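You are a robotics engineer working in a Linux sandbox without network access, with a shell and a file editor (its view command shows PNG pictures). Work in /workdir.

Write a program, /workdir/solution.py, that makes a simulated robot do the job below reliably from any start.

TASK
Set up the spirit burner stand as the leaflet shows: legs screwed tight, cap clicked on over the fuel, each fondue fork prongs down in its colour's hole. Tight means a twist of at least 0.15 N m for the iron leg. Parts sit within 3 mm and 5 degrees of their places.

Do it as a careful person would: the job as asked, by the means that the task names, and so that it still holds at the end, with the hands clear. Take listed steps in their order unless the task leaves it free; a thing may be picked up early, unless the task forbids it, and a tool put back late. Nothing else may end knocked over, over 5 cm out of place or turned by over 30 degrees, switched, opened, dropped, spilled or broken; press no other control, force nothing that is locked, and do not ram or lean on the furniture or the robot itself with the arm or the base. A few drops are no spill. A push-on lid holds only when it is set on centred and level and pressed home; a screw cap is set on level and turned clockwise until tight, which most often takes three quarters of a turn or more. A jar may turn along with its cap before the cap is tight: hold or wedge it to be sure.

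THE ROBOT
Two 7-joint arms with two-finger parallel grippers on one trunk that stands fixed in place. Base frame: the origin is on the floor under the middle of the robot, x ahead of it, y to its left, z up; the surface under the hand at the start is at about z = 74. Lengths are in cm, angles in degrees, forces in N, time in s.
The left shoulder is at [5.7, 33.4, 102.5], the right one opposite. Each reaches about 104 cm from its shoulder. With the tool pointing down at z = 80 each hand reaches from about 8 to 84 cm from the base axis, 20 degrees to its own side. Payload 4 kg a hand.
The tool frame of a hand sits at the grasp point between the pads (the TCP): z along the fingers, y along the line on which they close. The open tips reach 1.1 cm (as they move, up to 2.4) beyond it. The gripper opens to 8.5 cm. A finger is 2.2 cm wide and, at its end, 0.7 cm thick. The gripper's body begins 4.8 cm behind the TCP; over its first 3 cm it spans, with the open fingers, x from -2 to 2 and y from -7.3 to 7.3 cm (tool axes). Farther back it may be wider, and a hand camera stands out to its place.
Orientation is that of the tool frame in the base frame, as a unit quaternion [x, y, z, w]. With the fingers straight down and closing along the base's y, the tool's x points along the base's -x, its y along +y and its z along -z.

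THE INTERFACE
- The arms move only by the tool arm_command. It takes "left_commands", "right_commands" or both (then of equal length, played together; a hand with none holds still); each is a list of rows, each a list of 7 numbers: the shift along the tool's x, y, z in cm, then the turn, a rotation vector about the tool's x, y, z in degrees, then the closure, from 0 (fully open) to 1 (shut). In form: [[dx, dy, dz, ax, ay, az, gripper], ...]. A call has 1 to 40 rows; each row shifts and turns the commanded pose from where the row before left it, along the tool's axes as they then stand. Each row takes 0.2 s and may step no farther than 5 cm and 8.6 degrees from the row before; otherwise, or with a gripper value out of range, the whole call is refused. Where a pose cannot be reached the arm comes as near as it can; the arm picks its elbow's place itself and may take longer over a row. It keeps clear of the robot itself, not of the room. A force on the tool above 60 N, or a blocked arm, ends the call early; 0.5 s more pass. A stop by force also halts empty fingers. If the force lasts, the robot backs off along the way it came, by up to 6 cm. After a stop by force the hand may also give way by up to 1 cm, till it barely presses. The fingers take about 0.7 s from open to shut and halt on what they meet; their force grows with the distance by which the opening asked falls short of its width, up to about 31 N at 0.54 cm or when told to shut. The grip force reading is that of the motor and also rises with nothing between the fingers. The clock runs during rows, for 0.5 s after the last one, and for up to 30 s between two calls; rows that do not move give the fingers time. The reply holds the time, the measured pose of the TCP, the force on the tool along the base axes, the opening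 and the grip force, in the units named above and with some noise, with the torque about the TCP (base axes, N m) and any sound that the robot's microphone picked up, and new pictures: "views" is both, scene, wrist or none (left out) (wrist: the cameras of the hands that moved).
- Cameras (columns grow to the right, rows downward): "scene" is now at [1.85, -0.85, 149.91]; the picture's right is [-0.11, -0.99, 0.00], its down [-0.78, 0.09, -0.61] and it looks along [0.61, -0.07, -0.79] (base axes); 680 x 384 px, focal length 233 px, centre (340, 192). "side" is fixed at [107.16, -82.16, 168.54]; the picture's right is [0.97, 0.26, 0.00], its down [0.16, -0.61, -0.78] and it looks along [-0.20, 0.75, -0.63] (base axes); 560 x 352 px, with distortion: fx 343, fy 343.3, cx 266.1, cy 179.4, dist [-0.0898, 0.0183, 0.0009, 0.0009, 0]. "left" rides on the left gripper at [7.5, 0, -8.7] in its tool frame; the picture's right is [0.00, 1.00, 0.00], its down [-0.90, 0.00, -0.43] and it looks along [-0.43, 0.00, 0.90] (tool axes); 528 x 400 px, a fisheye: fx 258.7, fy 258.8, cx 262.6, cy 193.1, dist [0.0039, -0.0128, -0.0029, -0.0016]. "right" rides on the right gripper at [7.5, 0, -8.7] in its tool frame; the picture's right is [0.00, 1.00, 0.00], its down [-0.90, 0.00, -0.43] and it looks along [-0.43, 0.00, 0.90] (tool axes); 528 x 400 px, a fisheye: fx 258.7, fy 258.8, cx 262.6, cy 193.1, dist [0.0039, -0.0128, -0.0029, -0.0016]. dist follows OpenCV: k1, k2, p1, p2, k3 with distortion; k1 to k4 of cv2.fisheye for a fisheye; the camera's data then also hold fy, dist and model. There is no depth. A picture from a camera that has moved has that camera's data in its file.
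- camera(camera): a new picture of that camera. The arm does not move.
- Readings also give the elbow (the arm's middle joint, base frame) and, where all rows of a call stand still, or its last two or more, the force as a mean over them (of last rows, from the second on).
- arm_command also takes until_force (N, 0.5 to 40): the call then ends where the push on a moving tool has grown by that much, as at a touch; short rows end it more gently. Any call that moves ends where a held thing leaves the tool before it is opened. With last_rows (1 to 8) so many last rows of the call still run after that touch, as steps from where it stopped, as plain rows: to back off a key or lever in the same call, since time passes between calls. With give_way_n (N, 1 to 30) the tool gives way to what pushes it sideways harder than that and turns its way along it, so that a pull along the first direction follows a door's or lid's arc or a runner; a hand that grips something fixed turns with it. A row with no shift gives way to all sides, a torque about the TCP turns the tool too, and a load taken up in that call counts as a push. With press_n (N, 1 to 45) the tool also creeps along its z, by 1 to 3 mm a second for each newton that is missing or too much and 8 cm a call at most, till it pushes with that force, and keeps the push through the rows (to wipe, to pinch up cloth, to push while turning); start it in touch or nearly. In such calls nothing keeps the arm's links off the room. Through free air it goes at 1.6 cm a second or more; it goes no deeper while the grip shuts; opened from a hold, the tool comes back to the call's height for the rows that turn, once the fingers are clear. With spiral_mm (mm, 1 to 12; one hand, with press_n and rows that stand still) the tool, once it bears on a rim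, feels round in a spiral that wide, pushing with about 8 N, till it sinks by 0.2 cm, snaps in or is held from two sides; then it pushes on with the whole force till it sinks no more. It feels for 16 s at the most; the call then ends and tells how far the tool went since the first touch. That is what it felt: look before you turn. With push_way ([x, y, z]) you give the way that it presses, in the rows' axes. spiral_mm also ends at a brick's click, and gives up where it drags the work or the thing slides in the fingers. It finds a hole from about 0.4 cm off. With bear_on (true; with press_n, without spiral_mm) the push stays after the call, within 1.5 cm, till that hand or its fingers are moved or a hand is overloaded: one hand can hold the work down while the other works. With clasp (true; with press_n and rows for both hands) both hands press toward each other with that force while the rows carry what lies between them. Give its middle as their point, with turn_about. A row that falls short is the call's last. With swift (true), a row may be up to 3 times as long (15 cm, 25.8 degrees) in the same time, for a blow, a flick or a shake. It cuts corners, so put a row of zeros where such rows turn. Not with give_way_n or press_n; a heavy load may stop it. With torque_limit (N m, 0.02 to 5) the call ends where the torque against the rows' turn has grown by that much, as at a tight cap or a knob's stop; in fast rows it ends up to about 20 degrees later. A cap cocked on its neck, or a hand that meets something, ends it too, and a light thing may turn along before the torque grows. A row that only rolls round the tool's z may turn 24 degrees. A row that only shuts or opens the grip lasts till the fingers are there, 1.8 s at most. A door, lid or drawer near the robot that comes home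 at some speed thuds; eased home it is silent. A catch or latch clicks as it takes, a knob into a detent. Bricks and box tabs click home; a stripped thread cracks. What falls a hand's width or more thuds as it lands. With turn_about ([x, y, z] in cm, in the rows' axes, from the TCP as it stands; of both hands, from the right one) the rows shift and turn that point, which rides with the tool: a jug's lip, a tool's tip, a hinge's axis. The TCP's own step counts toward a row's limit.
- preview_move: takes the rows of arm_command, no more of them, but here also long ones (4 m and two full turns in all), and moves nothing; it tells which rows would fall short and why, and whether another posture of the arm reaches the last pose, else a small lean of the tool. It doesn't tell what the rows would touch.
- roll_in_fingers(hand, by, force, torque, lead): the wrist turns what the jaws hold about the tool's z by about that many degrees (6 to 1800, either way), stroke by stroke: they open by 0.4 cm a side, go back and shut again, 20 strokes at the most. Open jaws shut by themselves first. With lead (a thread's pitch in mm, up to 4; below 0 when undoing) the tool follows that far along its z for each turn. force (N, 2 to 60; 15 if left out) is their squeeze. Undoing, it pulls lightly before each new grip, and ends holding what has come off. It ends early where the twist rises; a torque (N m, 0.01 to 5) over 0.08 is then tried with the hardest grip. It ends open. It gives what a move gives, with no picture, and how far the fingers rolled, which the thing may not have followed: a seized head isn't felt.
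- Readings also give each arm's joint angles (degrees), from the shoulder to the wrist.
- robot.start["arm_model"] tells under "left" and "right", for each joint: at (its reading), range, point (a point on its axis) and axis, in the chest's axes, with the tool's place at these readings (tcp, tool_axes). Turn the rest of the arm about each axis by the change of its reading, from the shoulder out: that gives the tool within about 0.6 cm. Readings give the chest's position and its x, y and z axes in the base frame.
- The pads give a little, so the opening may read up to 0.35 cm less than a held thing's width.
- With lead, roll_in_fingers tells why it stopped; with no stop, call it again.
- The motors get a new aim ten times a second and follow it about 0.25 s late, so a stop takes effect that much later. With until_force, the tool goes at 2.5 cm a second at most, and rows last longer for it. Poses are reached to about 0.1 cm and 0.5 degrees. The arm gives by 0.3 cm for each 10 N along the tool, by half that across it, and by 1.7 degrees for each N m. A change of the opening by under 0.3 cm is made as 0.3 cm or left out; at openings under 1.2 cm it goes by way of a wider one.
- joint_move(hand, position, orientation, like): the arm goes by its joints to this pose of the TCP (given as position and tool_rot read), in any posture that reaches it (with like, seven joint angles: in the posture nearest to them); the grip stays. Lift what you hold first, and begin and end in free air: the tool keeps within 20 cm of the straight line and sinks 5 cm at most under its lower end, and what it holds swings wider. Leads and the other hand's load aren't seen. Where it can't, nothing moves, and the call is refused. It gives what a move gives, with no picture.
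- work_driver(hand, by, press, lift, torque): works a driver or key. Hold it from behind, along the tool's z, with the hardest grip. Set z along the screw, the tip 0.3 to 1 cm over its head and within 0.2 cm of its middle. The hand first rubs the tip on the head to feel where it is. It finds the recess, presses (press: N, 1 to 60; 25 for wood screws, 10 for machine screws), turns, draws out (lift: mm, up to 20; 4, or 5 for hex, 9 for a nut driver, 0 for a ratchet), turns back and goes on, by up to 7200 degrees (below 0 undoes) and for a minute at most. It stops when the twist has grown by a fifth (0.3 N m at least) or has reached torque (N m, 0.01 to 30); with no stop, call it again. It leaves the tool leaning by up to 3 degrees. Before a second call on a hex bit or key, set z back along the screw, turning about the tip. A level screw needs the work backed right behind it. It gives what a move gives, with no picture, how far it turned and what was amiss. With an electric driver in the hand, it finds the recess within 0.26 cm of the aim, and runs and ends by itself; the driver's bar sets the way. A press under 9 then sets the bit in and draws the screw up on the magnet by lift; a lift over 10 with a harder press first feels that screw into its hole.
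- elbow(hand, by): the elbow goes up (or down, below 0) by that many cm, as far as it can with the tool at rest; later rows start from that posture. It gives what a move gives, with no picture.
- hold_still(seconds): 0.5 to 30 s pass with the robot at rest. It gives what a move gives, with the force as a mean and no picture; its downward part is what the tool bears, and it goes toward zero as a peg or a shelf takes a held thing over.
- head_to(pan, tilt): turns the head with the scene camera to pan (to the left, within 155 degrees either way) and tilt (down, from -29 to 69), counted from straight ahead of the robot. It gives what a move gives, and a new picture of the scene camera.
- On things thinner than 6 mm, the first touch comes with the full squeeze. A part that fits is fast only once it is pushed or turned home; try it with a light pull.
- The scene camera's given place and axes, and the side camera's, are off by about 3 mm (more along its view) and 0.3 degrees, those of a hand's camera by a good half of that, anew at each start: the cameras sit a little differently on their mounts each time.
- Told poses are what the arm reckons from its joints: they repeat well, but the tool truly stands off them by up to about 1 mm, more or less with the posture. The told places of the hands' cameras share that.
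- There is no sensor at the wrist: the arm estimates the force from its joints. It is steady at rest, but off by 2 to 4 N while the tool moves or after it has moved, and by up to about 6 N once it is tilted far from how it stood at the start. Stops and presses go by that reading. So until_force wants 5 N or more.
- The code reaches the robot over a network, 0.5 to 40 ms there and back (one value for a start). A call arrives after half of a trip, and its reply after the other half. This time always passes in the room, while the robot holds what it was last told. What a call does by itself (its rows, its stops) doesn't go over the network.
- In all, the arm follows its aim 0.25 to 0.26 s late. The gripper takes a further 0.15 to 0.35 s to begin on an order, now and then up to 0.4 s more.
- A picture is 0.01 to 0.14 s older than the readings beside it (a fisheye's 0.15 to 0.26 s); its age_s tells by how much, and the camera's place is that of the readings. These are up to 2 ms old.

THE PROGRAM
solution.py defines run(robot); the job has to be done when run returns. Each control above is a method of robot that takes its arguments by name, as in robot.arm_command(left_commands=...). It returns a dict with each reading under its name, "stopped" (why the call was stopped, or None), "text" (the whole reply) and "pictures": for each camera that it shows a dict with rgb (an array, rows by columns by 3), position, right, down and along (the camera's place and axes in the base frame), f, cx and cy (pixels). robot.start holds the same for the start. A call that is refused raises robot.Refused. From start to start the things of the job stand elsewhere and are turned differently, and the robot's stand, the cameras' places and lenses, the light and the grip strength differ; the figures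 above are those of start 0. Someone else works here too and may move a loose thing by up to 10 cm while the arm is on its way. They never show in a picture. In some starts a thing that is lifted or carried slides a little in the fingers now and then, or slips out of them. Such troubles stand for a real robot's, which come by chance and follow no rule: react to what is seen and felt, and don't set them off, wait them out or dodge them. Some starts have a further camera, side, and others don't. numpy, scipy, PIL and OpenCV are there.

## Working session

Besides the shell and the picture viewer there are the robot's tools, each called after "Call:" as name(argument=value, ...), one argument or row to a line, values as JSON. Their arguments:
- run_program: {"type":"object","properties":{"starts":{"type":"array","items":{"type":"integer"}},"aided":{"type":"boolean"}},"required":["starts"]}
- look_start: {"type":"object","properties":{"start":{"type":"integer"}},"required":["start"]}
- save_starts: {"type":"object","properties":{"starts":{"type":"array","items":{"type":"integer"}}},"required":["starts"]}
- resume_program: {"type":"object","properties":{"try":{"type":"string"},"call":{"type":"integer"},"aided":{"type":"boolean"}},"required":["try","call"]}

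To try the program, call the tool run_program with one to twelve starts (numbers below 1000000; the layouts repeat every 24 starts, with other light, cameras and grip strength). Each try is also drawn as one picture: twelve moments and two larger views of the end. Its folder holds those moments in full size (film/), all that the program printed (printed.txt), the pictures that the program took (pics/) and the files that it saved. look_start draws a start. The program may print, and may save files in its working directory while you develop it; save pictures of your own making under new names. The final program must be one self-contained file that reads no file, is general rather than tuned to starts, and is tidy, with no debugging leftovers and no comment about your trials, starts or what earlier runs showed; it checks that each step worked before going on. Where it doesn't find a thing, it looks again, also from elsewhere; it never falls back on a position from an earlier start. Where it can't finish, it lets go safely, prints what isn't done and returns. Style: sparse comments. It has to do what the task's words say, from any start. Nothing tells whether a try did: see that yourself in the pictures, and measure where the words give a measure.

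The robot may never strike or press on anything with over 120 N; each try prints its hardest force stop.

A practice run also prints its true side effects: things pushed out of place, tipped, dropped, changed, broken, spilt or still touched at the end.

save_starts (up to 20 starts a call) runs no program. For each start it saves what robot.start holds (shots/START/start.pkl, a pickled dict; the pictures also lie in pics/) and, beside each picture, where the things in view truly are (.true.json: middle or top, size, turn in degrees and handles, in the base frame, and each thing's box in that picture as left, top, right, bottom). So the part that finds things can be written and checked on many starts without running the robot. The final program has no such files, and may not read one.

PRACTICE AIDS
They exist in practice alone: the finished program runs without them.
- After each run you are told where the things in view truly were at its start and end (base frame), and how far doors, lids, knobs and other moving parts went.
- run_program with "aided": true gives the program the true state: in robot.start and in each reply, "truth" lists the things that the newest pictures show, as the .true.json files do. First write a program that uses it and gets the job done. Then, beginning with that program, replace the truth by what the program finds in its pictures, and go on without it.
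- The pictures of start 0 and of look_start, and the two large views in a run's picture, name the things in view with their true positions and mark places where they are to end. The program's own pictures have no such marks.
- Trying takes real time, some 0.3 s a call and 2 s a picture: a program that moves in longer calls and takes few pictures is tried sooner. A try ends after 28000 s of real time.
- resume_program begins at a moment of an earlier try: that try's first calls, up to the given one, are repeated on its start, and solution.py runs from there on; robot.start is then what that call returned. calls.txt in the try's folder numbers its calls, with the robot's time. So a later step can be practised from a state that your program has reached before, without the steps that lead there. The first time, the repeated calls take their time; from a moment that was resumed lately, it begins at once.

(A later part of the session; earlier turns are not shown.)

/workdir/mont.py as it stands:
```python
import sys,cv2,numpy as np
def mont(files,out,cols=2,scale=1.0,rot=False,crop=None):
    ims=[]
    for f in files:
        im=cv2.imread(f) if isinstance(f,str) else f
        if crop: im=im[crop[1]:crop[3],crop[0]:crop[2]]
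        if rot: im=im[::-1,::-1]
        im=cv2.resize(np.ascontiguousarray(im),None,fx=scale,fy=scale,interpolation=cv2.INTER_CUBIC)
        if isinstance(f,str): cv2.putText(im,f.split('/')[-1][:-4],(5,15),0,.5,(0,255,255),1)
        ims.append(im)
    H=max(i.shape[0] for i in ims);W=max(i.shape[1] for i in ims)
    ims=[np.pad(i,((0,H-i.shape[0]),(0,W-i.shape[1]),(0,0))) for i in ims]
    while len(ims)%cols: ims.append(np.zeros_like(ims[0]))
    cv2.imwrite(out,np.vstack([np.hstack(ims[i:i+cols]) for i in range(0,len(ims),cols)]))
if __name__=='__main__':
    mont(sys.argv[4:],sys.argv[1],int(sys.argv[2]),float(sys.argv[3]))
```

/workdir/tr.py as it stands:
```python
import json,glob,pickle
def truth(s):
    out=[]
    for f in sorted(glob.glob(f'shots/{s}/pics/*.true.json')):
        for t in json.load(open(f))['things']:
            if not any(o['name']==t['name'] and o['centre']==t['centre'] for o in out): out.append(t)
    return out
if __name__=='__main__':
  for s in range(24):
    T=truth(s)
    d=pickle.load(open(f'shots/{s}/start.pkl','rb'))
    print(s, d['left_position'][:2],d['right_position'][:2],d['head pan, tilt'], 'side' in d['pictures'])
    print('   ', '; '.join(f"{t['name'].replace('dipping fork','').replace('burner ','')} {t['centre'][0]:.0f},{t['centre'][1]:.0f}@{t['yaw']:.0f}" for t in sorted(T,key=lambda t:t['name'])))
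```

```bash
cd /workdir; ls; cat src/a_base.py src/b_arm.py src/c_view.py
```

```text
base.py
cal0.py
exp1.py
exp_common.py
geo.py
gripS.pkl
lib.py
lp.py
mont.py
pics
runs
shots
solution.py
src
start0
t1.py
tr.py
v
"""Sets up the spirit burner stand: cup, fuel, cap, legs, pot ring, caquelon, forks."""
import itertools

import cv2
import numpy as np
from scipy import ndimage
from scipy.optimize import least_squares
from scipy.spatial import cKDTree
from scipy.spatial.transform import Rotation

X, Y, UP = np.eye(3)
DOWN = np.diag([-1.0, 1.0, -1.0])
HANDS = ("left", "right")
TABLE = 74.0


def vec(*values):
    return np.array(values, float)


def norm(v):
    return np.linalg.norm(v, axis=-1)


def unit(v):
    v = np.asarray(v, float)
    return v / np.maximum(norm(v), 1e-9)[..., None]


def turn(axis, degrees):
    return Rotation.from_rotvec(unit(axis) * np.radians(degrees)).as_matrix()


def heading(degrees):
    a = np.radians(degrees)
    return np.stack([np.cos(a), np.sin(a), 0 * a], -1)


def bearing(v):
    return np.degrees(np.arctan2(v[1], v[0]))


def wrap(degrees, period=360.0):
    return (degrees + period / 2) % period - period / 2


def between(a, b):
    return np.degrees(np.arccos(np.clip(unit(a) @ unit(b), -1, 1)))


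def at_height(p, z):
    return vec(p[0], p[1], z)


def align(a, b):
    """The shortest turn that takes direction a to direction b."""
    axis = np.cross(a, b)
    return turn(axis if norm(axis) > 1e-9 else np.cross(a, [0.6, 0.8, 0.01]), between(a, b))


class Pose:
    def __init__(self, p, R=np.eye(3)):
        self.p, self.R = np.array(p, float), np.array(R, float)

    def __matmul__(self, other):
        if isinstance(other, Pose):
            return Pose(self.p + self.R @ other.p, self.R @ other.R)
        return self.p + np.asarray(other, float) @ self.R.T

    def __add__(self, shift):
        return Pose(self.p + shift, self.R)

    def inverse(self):
        return Pose(-self.R.T @ self.p, self.R.T)

    def back(self, distance):
        return self + -distance * self.z

    def about(self, point, R):
        return Pose(point + R @ (self.p - point), R @ self.R)

    def twist_to(self, other):
        return Rotation.from_matrix(self.R.T @ other.R).as_rotvec(degrees=True)

    def toward(self, other, part):
        R = Rotation.from_rotvec(self.twist_to(other) * part, degrees=True).as_matrix()
        return Pose(self.p + (other.p - self.p) * part, self.R @ R)

    @property
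    def z(self):
        return self.R[:, 2]

    @property
    def yaw(self):
        return bearing(self.R[:, 0])


def flat(p, yaw=0.0):
    return Pose(p, turn(UP, yaw))


def tool_axes(yaw, tilt=0.0):
    """Fingers down, the camera looking toward yaw; tilt swings the fingers that way too."""
    return turn(UP, yaw) @ turn(Y, -tilt) @ DOWN


class Failed(Exception):
    pass


class Kinematics:
    """The arm's chain, reckoned from its straight posture."""

    def __init__(self, model, chest):
        self.low, self.high = np.array(model["range"], float).T
        self.axes = unit(model["axis"]) @ chest.R.T
        self.points = chest @ model["point"]
        self.tcp = chest @ model["tcp"]
        self.tool = Rotation.from_matrix(chest.R @ np.array(model["tool_axes"]).T).as_matrix()
        points, axes, tcp, tool = self.forward(-np.array([model["at"]], float))
        self.points, self.axes, self.tcp, self.tool = points[0], axes[0], tcp[0], tool[0]
        self.wrist_in_tool = self.tool.T @ (self.points[5] - self.tcp)
        a, b = self.axes[4], self.axes[5]
        self.wrist_frame = np.array([unit(np.cross(b, a)), unit(np.cross(a, np.cross(b, a))), a]).T

    def chain(self, q):
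        R = np.broadcast_to(np.eye(3), (len(q), 3, 3))
        t = np.zeros((len(q), 3))
        points, axes = [], []
        for j in range(q.shape[1]):
            points.append(t + R @ self.points[j])
            axes.append(R @ self.axes[j])
            R = R @ Rotation.from_rotvec(np.radians(q[:, j, None]) * self.axes[j]).as_matrix()
            t = points[-1] - R @ self.points[j]
        return np.stack(points, 1), np.stack(axes, 1), t, R

    def forward(self, q):
        points, axes, t, R = self.chain(q)
        return points, axes, t + R @ self.tcp, R @ self.tool

    def inverse(self, p, R, swivel, flip):
        """Joint angles for many poses at a given third joint and wrist side, and which exist."""
        wrist = p + R @ self.wrist_in_tool
        d = wrist - self.points[1]
        upper, fore = norm(self.points[3] - self.points[1]), norm(self.points[5] - self.points[3])
        span = np.clip(norm(d), 20, upper + fore - 0.2)
        bend = np.arccos((span ** 2 - upper ** 2 - fore ** 2) / (2 * upper * fore))
        q = np.zeros((len(p), 4))
        q[:, 2], q[:, 3] = swivel, np.degrees(bend)
        _, _, t, F = self.chain(q)
        w = t + F @ self.points[5] - self.points[1]
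        lean = np.arccos(np.clip(d[:, 2] / np.hypot(w[:, 0], w[:, 2]), -1, 1))
        q[:, 1] = np.degrees(lean - np.arctan2(w[:, 0], w[:, 2]))
        out = np.arctan2(w[:, 1], np.hypot(w[:, 0], w[:, 2]) * np.sin(lean))
        q[:, 0] = np.degrees(np.arctan2(d[:, 1], d[:, 0]) - out) * np.sign(self.axes[0, 2])
        free = [0, 1, 3]
        for _ in range(5):
            points, axes, t, F = self.chain(q)
            w = t + F @ self.points[5]
            miss = wrist - w
            J = np.cross(axes[:, free], w[:, None] - points[:, free])
            step = np.linalg.solve(J @ J.transpose(0, 2, 1) + 0.5 * np.eye(3), J @ miss[..., None])
            q[:, free] += np.clip(np.degrees(step[..., 0]), -10, 10)
        M = self.wrist_frame.T @ F.transpose(0, 2, 1) @ R @ self.tool.T @ self.wrist_frame
        side = np.where(flip, -1.0, 1.0)
        rest = np.degrees([np.arctan2(side * M[:, 1, 2], side * M[:, 0, 2]),
                           side * np.arccos(np.clip(M[:, 2, 2], -1, 1)),
                           np.arctan2(side * M[:, 2, 1], -side * M[:, 2, 0])]).T
        q = wrap(np.c_[q, rest])
        return q, norm(miss) < 0.3

    def margin(self, q):
        return np.minimum(q - self.low, self.high - q)


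MOUNT = Pose([7.5, 0, -8.72], np.array([[0, 1, 0], [-0.9028, 0, -0.43], [-0.43, 0, 0.9028]]).T)
MOUNT.R = Rotation.from_matrix(MOUNT.R).as_matrix()


def finger_tip(opening):
    """How far the finger tips reach beyond the TCP."""
    return np.interp(opening, [0, 1.7, 3.4, 5.1, 6.8, 8.5], [2.42, 2.42, 2.3, 2.06, 1.67, 1.1])


def box_edges(low, high, count=7):
    grid = np.array(list(itertools.product(np.linspace(0, 1, count), repeat=3)))
    grid = grid[((grid == 0) | (grid == 1)).sum(1) >= 2]
    return np.array(low) + grid * (np.array(high) - np.array(low))


class View:
    """One picture with its camera's geometry; a hand's view knows the tool's pose too."""

    def __init__(self, picture, mount=MOUNT, opening=None):
        self.rgb = np.asarray(picture["rgb"], np.float32)[..., :3]
        axes = np.array([picture["right"], picture["down"], picture["along"]], float).T
        self.pose = Pose(picture["position"], Rotation.from_matrix(axes).as_matrix())
        self.focal = vec(picture["f"], picture.get("fy", picture["f"]))
        self.centre = vec(picture["cx"], picture["cy"])
        self.lens = picture["dist"] if picture.get("model") == "fisheye" else None
        self.free = np.zeros(self.rgb.shape[:2], np.uint8)
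        self.free[2:-2, 2:-2] = 1
        self.tool = None
        if self.lens is not None:
            rows, columns = np.indices(self.free.shape)
            self.free[np.hypot(columns - self.centre[0], rows - self.centre[1]) > 262] = 0
            self.tool = self.pose @ MOUNT.inverse()
            self.pose = self.tool @ mount
            if opening is not None:
                self.hide_gripper(opening)

    def bent(self, angle):
        return angle * np.polyval([*self.lens[::-1], 1], angle * angle)

    def project(self, points):
        local = (np.asarray(points, float) - self.pose.p) @ self.pose.R
        if self.lens is None:
            return self.centre + self.focal * local[..., :2] / np.maximum(local[..., 2:], 1e-3)
        off = norm(local[..., :2]) + 1e-12
        angle = np.minimum(np.arctan2(off, local[..., 2]), 1.6)
        return self.centre + self.focal * local[..., :2] * (self.bent(angle) / off)[..., None]

    def sample(self, image, pixels):
        grid = np.clip(pixels, -9, 9999).astype(np.float32)
        shape = grid.shape[:-1]
        grid = grid.reshape(-1, shape[-1], 2)
        values = cv2.remap(image, grid[..., 0], grid[..., 1], cv2.INTER_LINEAR)
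        return values.reshape(shape + image.shape[2:])

    def sees(self, pixels):
        return self.sample(self.free, pixels) > 0

    def hide(self, points, border=3):
        hull = cv2.convexHull(np.round(self.project(points)).astype(np.int32).clip(-3000, 3000))
        cv2.fillConvexPoly(self.free, hull, 0)
        cv2.polylines(self.free, [hull], True, 0, 2 * border + 1)

    def hide_gripper(self, opening):
        half, tip = opening / 2, finger_tip(opening)
        root = box_edges([-1.95, 0.6, -8], [1.95, 2.0, -7.5])
        knuckle = box_edges([-1.95, half + 0.3, tip - 5.2], [1.95, half + 1.4, tip - 4.1])
        link = box_edges([-1.4, half + 1, tip - 5.6], [1.4, half + 3.2, tip - 4.2])
        parts = (box_edges([-1.1, half, tip - 3.8], [1.1, half + 0.8, tip]),
                 box_edges([-0.7, half + 0.5, tip - 4.5], [0.8, half + 1.5, tip - 0.9]),
                 np.r_[root, knuckle], np.r_[root + [0, 4.5, 0], link], np.r_[root, link],
                 box_edges([-1.7, 0, -8], [1.7, 2.6, -4.8]))
        for part, side in itertools.product(parts, (1, -1)):
            self.hide(self.tool @ (part * [1, side, 1]))


BRIGHT = vec(1, 1, 1) / 3
DARK = -BRIGHT


def edge(points, tangent, outward, tone):
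    """Edge samples, one row each; tone weighs red, green, blue so that the inside is higher."""
    return np.hstack(np.broadcast_arrays(np.asarray(points, float), tangent, outward, tone))


def segment(a, b, outward, tone, spacing=0.4):
    a, b = np.array(a, float), np.array(b, float)
    parts = np.linspace(0, 1, max(2, int(norm(b - a) / spacing) + 1))[:, None]
    return edge(a + parts * (b - a), unit(b - a), outward, tone)


def circle(radius, z, tone, centre=(0, 0), count=72, inward=False):
    out = heading(np.arange(count) * 360 / count)
    return edge(vec(*centre, z) + radius * out, np.cross(UP, out), -out if inward else out, tone)


def facing(edges, eye):
    """The cosine between each edge's outward way and the way to the eye."""
    return (unit(eye - edges[:, :3]) * edges[:, 6:9]).sum(1)


def wall(top, depth, eye):
    """The outline of a wall below its top edge: its foot where it faces the eye."""
    edges = top.copy()
    edges[facing(top, eye) > 0, 2] -= depth
    return edges


def edge_profiles(view, edges, pose, reach):
    """How sharply the tone falls outward across each edge, within reach pixels of it."""
    points = pose @ edges[:, :3]
    pixels = view.project(points)
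    along = unit(view.project(points + 0.01 * edges[:, 3:6] @ pose.R.T) - pixels)
    normal = along[:, ::-1] * [1, -1]
    out = view.project(points + 0.01 * edges[:, 6:9] @ pose.R.T) - pixels
    normal *= np.where((normal * out).sum(1) < 0, -1, 1)[:, None]
    steps = np.arange(-reach - 3, reach + 3.1, 0.5)
    track = pixels[:, None] + steps[:, None] * normal[:, None]
    colours = sum(view.sample(view.rgb, track + k * along[:, None]) for k in (-1, 0, 1)) / 3
    tone = np.einsum("nsc,nc->ns", colours, edges[:, 9:12])
    fall = -5 * ndimage.gaussian_filter1d(tone, 1.6, axis=1, order=1, mode="nearest")
    level = ndimage.uniform_filter1d(colours.mean(2), 11, axis=1)
    fall = fall / (level + 25) * view.sees(track)
    return pixels, normal, steps[6:-6], fall[:, 6:-6], view.sees(pixels)


def nudged(pose, x, axes):
    """The pose shifted (cm) and turned (degrees) along the given axes, about its origin."""
    R = Rotation.from_rotvec(axes @ x[3:6], degrees=True).as_matrix()
    return Pose(pose.p + axes @ x[:3], R @ pose.R)


class Fit:
    """Moves a model until its edges lie on those in the views; slack is the spread allowed."""

    def __init__(self, views, outline, pose, slack, reaches=(7, 4, 2.5, 2), axes=np.eye(3), world=None):
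        spread = np.maximum(np.r_[slack, 0.25], 1e-5)
        x = np.zeros(7)
        self.pose, self.score, self.count = pose, 0.0, 0
        self.spread = spread[:6]
        for reach in reaches:
            rows = [self.measure(view, outline, pose, x, axes, reach, world) for view in views]
            J, miss, weight, self.edges = (np.concatenate(part) for part in zip(*rows))
            self.count = len(miss)
            if self.count < 8:
                self.score = 0.0
                return
            step = np.zeros(7)
            for scale in np.geomspace(max(reach / 2, 0.6), max(reach / 6, 0.45), 7):
                w = weight / (1 + ((miss - J @ step) / scale) ** 2) ** 2
                H = J.T @ (J * w[:, None]) + np.diag(spread ** -2.0)
                step = np.linalg.solve(H, J.T @ (w * miss) - x / spread ** 2)
            x = x + step
            self.miss = miss - J @ step
            self.found = (np.abs(self.miss) < 1.0) & (weight > 0.15)
            self.pose, self.score = nudged(pose, x, axes), self.found.mean()
            self.shift, self.spread = x[:6], np.sqrt(np.diag(np.linalg.inv(H)))[:6]

    @staticmethod
    def measure(view, outline, start, x, axes, reach, world):
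        pose = nudged(start, x, axes)
        edges = outline(pose.inverse() @ view.pose.p)
        pixels, normal, steps, fall, seen = edge_profiles(view, edges, pose, reach)
        if world is not None:
            seen &= world.in_sight(pose @ edges[:, :3], view.pose.p)
        peaks = np.where((fall[:, 1:-1] >= fall[:, :-2]) & (fall[:, 1:-1] > fall[:, 2:]), fall[:, 1:-1], 0)
        best = 1 + np.argmax(peaks / (1 + (steps[1:-1] / reach) ** 2), 1)
        row = np.arange(len(edges))
        a, b, c = fall[row, best - 1], fall[row, best], fall[row, best + 1]
        miss = steps[best] + np.clip(0.25 * (a - c) / np.minimum(a - 2 * b + c, -1e-9), -0.3, 0.3) - x[6]
        strength = np.maximum(peaks[row, best - 1], 0)
        J = [((view.project(nudged(start, x + 0.01 * d, axes) @ edges[:, :3]) - pixels) * normal).sum(1) * 100
             for d in np.eye(7)[:6]]
        weight = strength ** 2 / (strength ** 2 + 0.1 ** 2)
        return np.c_[np.array(J).T, np.ones(len(edges))][seen], miss[seen], weight[seen], edges[seen]
```

```bash
cd /workdir; cat lib.py exp_common.py t1.py; cat geo.py; cat shots/0/pics/*scene*.true.json | head -c 3000
```

```text
import glob,pickle,json,time,sys,os
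for _f in sorted(glob.glob('/workdir/src/[a-y]_*.py')): exec(compile(open(_f).read(),_f,'exec'))
np.set_printoptions(precision=3,suppress=True,linewidth=170)
from mont import mont
from tr import truth
def start(s): return pickle.load(open(f'/workdir/shots/{s}/start.pkl','rb'))
def loadpic(f):
    d=json.load(open(f[:-4]+'.json')); d={k:(np.array(v,float) if isinstance(v,list) else v) for k,v in d.items()}
    d['rgb']=cv2.imread(f)[:,:,::-1].copy(); return d
def show(view,pts=(),S=2,gain=1.0,crop=None,cols=((0,0,255),(0,255,0),(255,0,0),(255,0,255))):
    im=(255*(np.clip(view.rgb,0,255)/255)**(1/gain)).astype(np.uint8)[:,:,::-1]
    im=cv2.resize(im,None,fx=S,fy=S,interpolation=cv2.INTER_CUBIC)
    for k,P in enumerate(pts):
        for u in (view.project(P) if np.shape(P)[-1]==3 else np.array(P)):
            x,y=np.round((u+.5)*S-.5).astype(int)
            if 0<=x<im.shape[1]-1 and 0<=y<im.shape[0]-1: im[y:y+(2 if S>2 else 1),x:x+(2 if S>2 else 1)]=cols[k%4]
    if crop is not None:
        c,r=crop;x,y=np.clip(np.array(c)-r,0,None).astype(int)*S;im=im[y:y+2*r*S,x:x+2*r*S]
    return im
import pickle
np.set_printoptions(precision=2, suppress=True, linewidth=160)
class Ex:
    def __init__(s,robot,model=None):
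        s.r=robot;s.last=st=robot.start;s.g={'left':0.,'right':0.};s.log=[]
        s.K={h:Kinematics(st['arm_model'][h],Pose(st['chest position'],np.array(st['chest axes']).T)) for h in HANDS}
    def pose(s,h): return Pose(s.last[h+'_position'],Rotation.from_quat(s.last[h+'_tool_rot']).as_matrix())
    def say(s,h,tag,goal=None):
        r=s.last;P=s.pose(h)
        print(f"{tag:10s} t{r['clock']:.0f} p{P.p} "+(f"e{P.p-goal.p} {norm(P.twist_to(goal)):.1f} " if goal else '')+f"F{r.get(h+'_mean force',r[h+'_force'])} M{r[h+'_moment']} o{r[h+'_opening']} g{r[h+'_finger_force']}",(r['stopped'] or '').split(':',1)[-1].split('; the comm')[0],[l for l in r['text'].split('\n') if not l.startswith(('left','right','clock','chest','head','stopped','truth'))] or '')
        s.log.append((tag,h,r))
    def jm(s,h,P,also=(),tag='jm'):
        K=s.K[h];best=None;q0=np.array(s.last[h+'_joint angles'])
        for sw in (-10,-30,-50,-70,-90,15):
            for fl in (False,True):
                Ps=[P,*also];q,ok=K.inverse(np.array([a.p for a in Ps]),np.array([a.R for a in Ps]),sw,np.full(len(Ps),fl))
                m=K.margin(q).min()
                if not ok.all() or m<2 or np.abs(q-q[0]).max()>100: continue
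                c=np.abs(q[0]-q0)@[1,1,1,1,1,1,.3]/100+abs(sw+35)/40+10/m
                if best is None or c<best[0]: best=(c,q[0])
        if best is None: raise Failed('no ik '+str(P.p))
        q1=best[1];n=int(np.ceil((np.abs(q1-q0)*[1,1,1,1,1,1,.3]).max()/50))
        path=q0+(q1-q0)*np.linspace(0,1,41)[:,None]
        for i in range(1,n+1):
            q=q0+(q1-q0)*i/n;_,_,p,R=K.forward(q[None]);W=P if i==n else Pose(p[0],R[0])
            s.last=s.r.joint_move(hand=h,position=W.p.tolist(),orientation=Rotation.from_matrix(W.R).as_quat().tolist(),like=q.tolist())
        s.say(h,tag,P)
    def line(s,h,P,step=3.,still=0,tag='line',**kw):
        P0=s.pose(h);rv=P0.twist_to(P);d=P.p-P0.p
        n=max(1,int(np.ceil(max(norm(d)/step,norm(rv)/8))))
        rows=[[*map(float,P0.toward(P,i/n).R.T@d/n),*map(float,rv/n),s.g[h]] for i in range(n)]+[[0,0,0,0,0,0,s.g[h]]]*still
        while rows:
            s.last=s.r.arm_command(**{h+'_commands':rows[:40]},**kw);rows=rows[40:]
            if s.last['stopped']: break
        s.say(h,tag,P)
    def cmd(s,h,rows,tag='cmd',**kw):
        s.last=s.r.arm_command(**{h+'_commands':[[*r,s.g[h]] for r in rows]},**kw);s.say(h,tag)
    def grip(s,h,w,**kw):
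        s.g[h]=float(np.clip(1-w/8.5,0,1));s.cmd(h,[[0]*6]*2,tag='grip',**kw)
    def pic(s,h,tag='pic'):
        r=s.r.camera(camera=h);s.log.append((tag,h,r))
    def save(s): pickle.dump(s.log,open('log.pkl','wb'))
def find(st,name): return [t for t in st['truth'] if t['name']==name]
from lib import *
M=[]
for s in range(64):
    st=start(s)
    for h in HANDS:
        c=st['pictures'][h];T=Pose(st[h+'_position'],np.array(st['chest axes']).T@np.array(st['arm_model'][h]['tool_axes']).T)
        m=T.inverse()@Pose(c['position'],np.array([c['right'],c['down'],c['along']]).T)
        M.append([*m.p,*MOUNT.twist_to(m)])
print(np.mean(M,0),np.std(M,0))
# gripper outline model
def rays(v,uv):
    d=(np.array(uv,float)-v.centre)/v.focal;r=norm(d);t=r.copy()
    for i in range(9): t=t*r/v.bent(t)
    return np.c_[d/r[:,None]*np.sin(t)[:,None],np.cos(t)]@v.pose.R.T
V=[]
for s in range(64):
    st=start(s)
    for h in HANDS:
        v=View(st['pictures'][h]);v.pose=MOUNT;V.append(v)
seg=[((173,236),(177,254),1,-4.26,1),((175.5,273),(163,307),1,-4.26,1),((139,248),(125,272),0,.7,-1),((57,299),(41,337),0,1.3,-1),((155,328),(167,348),0,1.95,1),((121,348),(135,378),0,1.95,-1),((104,358),(98,386),0,-1.3,1),((212,343.5),(232,345),0,1.5,2),((240,346.5),(256,349.5),0,1.5,2),((181,357),(198,351),0,1.7,2)]
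S=[]
for a,b,ax,val,o in seg:
    r=rays(V[0],[a,b]);P=MOUNT.p+r*((val-MOUNT.p[ax])/r[:,ax])[:,None]
    S.append((P,vec(0,o,0) if o!=2 else vec(0,0,1)))
def build(S):
    E=[segment(P[0]*[1,k,1],P[1]*[1,k,1],o*[1,k,1],DARK,norm(P[1]-P[0])/5.5) for P,o in S for k in (1,-1)]
    return np.vstack(E)
def fitall(E):
    F=[]
    for v in V:
        f=Fit([v],lambda eye:E,Pose([0,0,0]),[.25,.25,.3,.2,.2,.2],(18,10,5,3,2));F.append(f)
    return F
for it in range(5):
    E=build(S);F=fitall(E)
    cams=np.array([[*(MOUNT.inverse()@f.pose.inverse()@MOUNT).p,*MOUNT.twist_to(f.pose.inverse()@MOUNT)] for f in F])
    print(it,np.percentile([f.score for f in F],[0,10,50]),cams.mean(0),cams.std(0),np.median([np.median(np.abs(f.miss)) for f in F]))
    mean=np.mean([f.shift for f in F],0);G=nudged(Pose([0,0,0]),mean*[1,0,1,0,1,0],np.eye(3))
    new=[]
    for k,(P,o) in enumerate(S):
        A=[];y=[]
        for v,f in zip(V,F):
            for side in (0,1):
                e=E[(2*k+side)*6:(2*k+side+1)*6];mir=vec(1,1-2*side,1)
                px,n,steps,fall,seen=edge_profiles(v,e,f.pose,3)
                b=np.argmax(fall[:,1:-1],1)+1;r=np.arange(6);a_,b_,c_=fall[r,b-1],fall[r,b],fall[r,b+1]
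                m=steps[b]+np.clip(.25*(a_-c_)/np.minimum(a_-2*b_+c_,-1e-9),-.3,.3)
                Jp=np.stack([((v.project(f.pose@(e[:,:3]+.01*d*mir))-px)*n).sum(1)*100 for d in np.eye(3)],1)
                t=np.linspace(0,1,6)[:,None];ok=b_>.15
                A.append(np.c_[Jp*(1-t),Jp*t][ok]);y.append(m[ok])
        A=np.vstack(A);y=np.concatenate(y);w=np.ones(len(y));pr=np.ones(6)/.4
        if k<2: pr[[1,4]]=1e3
        for j in range(6):
            d=np.linalg.solve(A.T@(A*w[:,None])+np.diag(pr**2),A.T@(w*y));w=1/(1+((y-A@d)/.5)**2)
        new.append((G@(P+d.reshape(2,3)),o))
        if it==4: print(k,len(y),new[-1][0].round(2).ravel(),np.median(np.abs(y)).round(2))
    S=new
pickle.dump(S,open('gripS.pkl','wb'))
i=np.argsort([f.score for f in F])
mont([show(V[k],[F[k].pose@E[:,:3]],2,1.6)[400:] for k in (i[0],i[1],i[60])],'v/a.png',1)
import numpy as np, cv2, json
from base import *
def load(f):
    d=json.load(open(f[:-4]+'.json')); d={k:(np.array(v,float) if isinstance(v,list) else v) for k,v in d.items()}
    d['rgb']=cv2.imread(f)[:,:,::-1].copy(); return d
def proj(c,P):
    P=np.asarray(P,float); d=P-c['position']
    x,y,z=d@c['right'],d@c['down'],d@c['along']
    if c.get('model')=='fisheye':
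        r=np.hypot(x,y)+1e-12; t=np.arctan2(r,z); k=c['dist']; t2=t*t
        s=t*(1+t2*(k[0]+t2*(k[1]+t2*(k[2]+t2*k[3]))))/r
        return np.stack([c['cx']+c['f']*x*s,c['cy']+c['fy']*y*s],-1)
    x,y=x/z,y/z
    if c.get('model')=='radial':
        k=c['dist'];r2=x*x+y*y;s=1+k[0]*r2+k[1]*r2*r2
        x,y=x*s+2*k[2]*x*y+k[3]*(r2+2*x*x),y*s+k[2]*(r2+2*y*y)+2*k[3]*x*y
    return np.stack([c['cx']+c['f']*x,c['cy']+c.get('fy',c['f'])*y],-1)
def ray(c,uv):
    uv=np.asarray(uv,float); x=(uv[...,0]-c['cx'])/c['f']; y=(uv[...,1]-c['cy'])/c.get('fy',c['f'])
    if c.get('model')=='fisheye':
        r=np.hypot(x,y)+1e-12;t=r.copy();k=c['dist']
        for i in range(8):
            t2=t*t;t=r/(1+t2*(k[0]+t2*(k[1]+t2*(k[2]+t2*k[3]))))
        x,y,z=x/r*np.sin(t),y/r*np.sin(t),np.cos(t)
    else: z=np.ones_like(x)
    d=x[...,None]*c['right']+y[...,None]*c['down']+z[...,None]*c['along']
    return d/np.linalg.norm(d,axis=-1,keepdims=True)
def plane(c,o,ex,ey,w,h,s,grid=True,gain=1):
    u=(np.arange(int(w*s))+.5)/s-w/2; v=h/2-(np.arange(int(h*s))+.5)/s
    P=np.array(o)+u[None,:,None]*np.array(ex)+v[:,None,None]*np.array(ey)
    m=proj(c,P).astype(np.float32)
    im=cv2.remap(c['rgb'][:,:,::-1].copy(),m[...,0],m[...,1],cv2.INTER_CUBIC)
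    if gain!=1: im=(255*(im/255.)**(1/gain)).astype(np.uint8)
    if grid:
        for i in range(-int(w/2),int(w/2)+1):
            for j in range(-int(h/2),int(h/2)+1):
                x,y=int((i+w/2)*s),int((h/2-j)*s)
                cv2.circle(im,(x,y),2 if i%5==0 and j%5==0 else 1,(0,255,0) if i and j else (255,0,255),-1)
    return im
{"time_s": 0.0, "things": [{"name": "fondue board", "centre": [65.8, 8.8, 77.5], "size": [27.5, 19.0, 7.0], "yaw": -96.0, "tilt": 0, "foot_top_z": [74.0, 81.0], "box": [263, 161, 333, 205]}, {"name": "burner cup", "centre": [77.0, -15.5, 75.2], "size": [5.0, 5.0, 2.4], "yaw": -16.0, "tilt": 0, "foot_top_z": [74.0, 76.4], "box": [348, 155, 360, 167]}, {"name": "fuel tin", "centre": [90.0, -22.5, 75.4], "size": [4.1, 4.1, 2.8], "yaw": 110.0, "tilt": 0, "foot_top_z": [74.0, 76.8]}, {"name": "pot ring", "centre": [46.1, 37.6, 74.7], "size": [15.6, 15.6, 1.5], "yaw": -126.0, "tilt": 0, "foot_top_z": [74.0, 75.5], "box": [196, 216, 243, 257]}, {"name": "small caquelon", "centre": [80.3, 46.0, 77.4], "size": [19.8, 12.9, 6.8], "yaw": -80.0, "tilt": 0, "foot_top_z": [74.0, 80.8], "box": [186, 153, 236, 179]}, {"name": "red dipping fork", "centre": [58.4, -13.8, 76.1], "size": [1.1, 1.1, 22.0], "yaw": -99.0, "tilt": 90, "foot_top_z": [75.6, 76.7], "box": [355, 173, 358, 216]}, {"name": "yellow dipping fork", "centre": [57.7, -17.9, 76.1], "size": [1.1, 1.1, 22.0], "yaw": -99.0, "tilt": 90, "foot_top_z": [75.6, 76.7], "box": [365, 172, 370, 217]}, {"name": "green dipping fork", "centre": [57.1, -22.1, 76.1], "size": [1.1, 1.1, 22.0], "yaw": -99.0, "tilt": 90, "foot_top_z": [75.6, 76.7], "box": [375, 173, 381, 217]}, {"name": "blue dipping fork", "centre": [56.4, -26.2, 76.1], "size": [1.1, 1.1, 22.0], "yaw": -99.0, "tilt": 90, "foot_top_z": [75.6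, 76.7], "box": [385, 173, 392, 217]}, {"name": "iron leg", "centre": [39.8, 18.7, 75.3], "size": [2.6, 2.6, 9.4], "yaw": 48.0, "tilt": 90, "foot_top_z": [74.0, 76.6], "box": [266, 234, 280, 258]}, {"name": "iron leg", "centre": [51.1, 5.3, 75.3], "size": [2.6, 2.6, 9.4], "yaw": -99.0, "tilt": 90, "foot_top_z": [73.7, 76.8], "box": [305, 201, 314, 225]}, {"name": "iron leg", "centre": [83.4, 14.3, 75.3], "size": [2.6, 2.6, 9.4], "yaw": 69.0, "tilt": 90, "foot_top_z": [74.0, 76.6], "box": [278, 153, 298, 161]}, {"name": "burner cap", "centre": [71.7, -33.8, 75.1], "size": [5.7, 5.7, 2.2], "yaw": 92.0, "tilt": 0, "foot_top_z": [74.0, 76.2], "box": [389, 162, 403, 172]}, {"name": "fork rest", "centre": [55.4, -19.7, 75.0], "size": [17.0, 17.0, 1.9], "yaw": -99.0, "tilt": 0, "foot_top_z": [74.0, 75.9], "box": [351, 182, 396, 219]}]}
```

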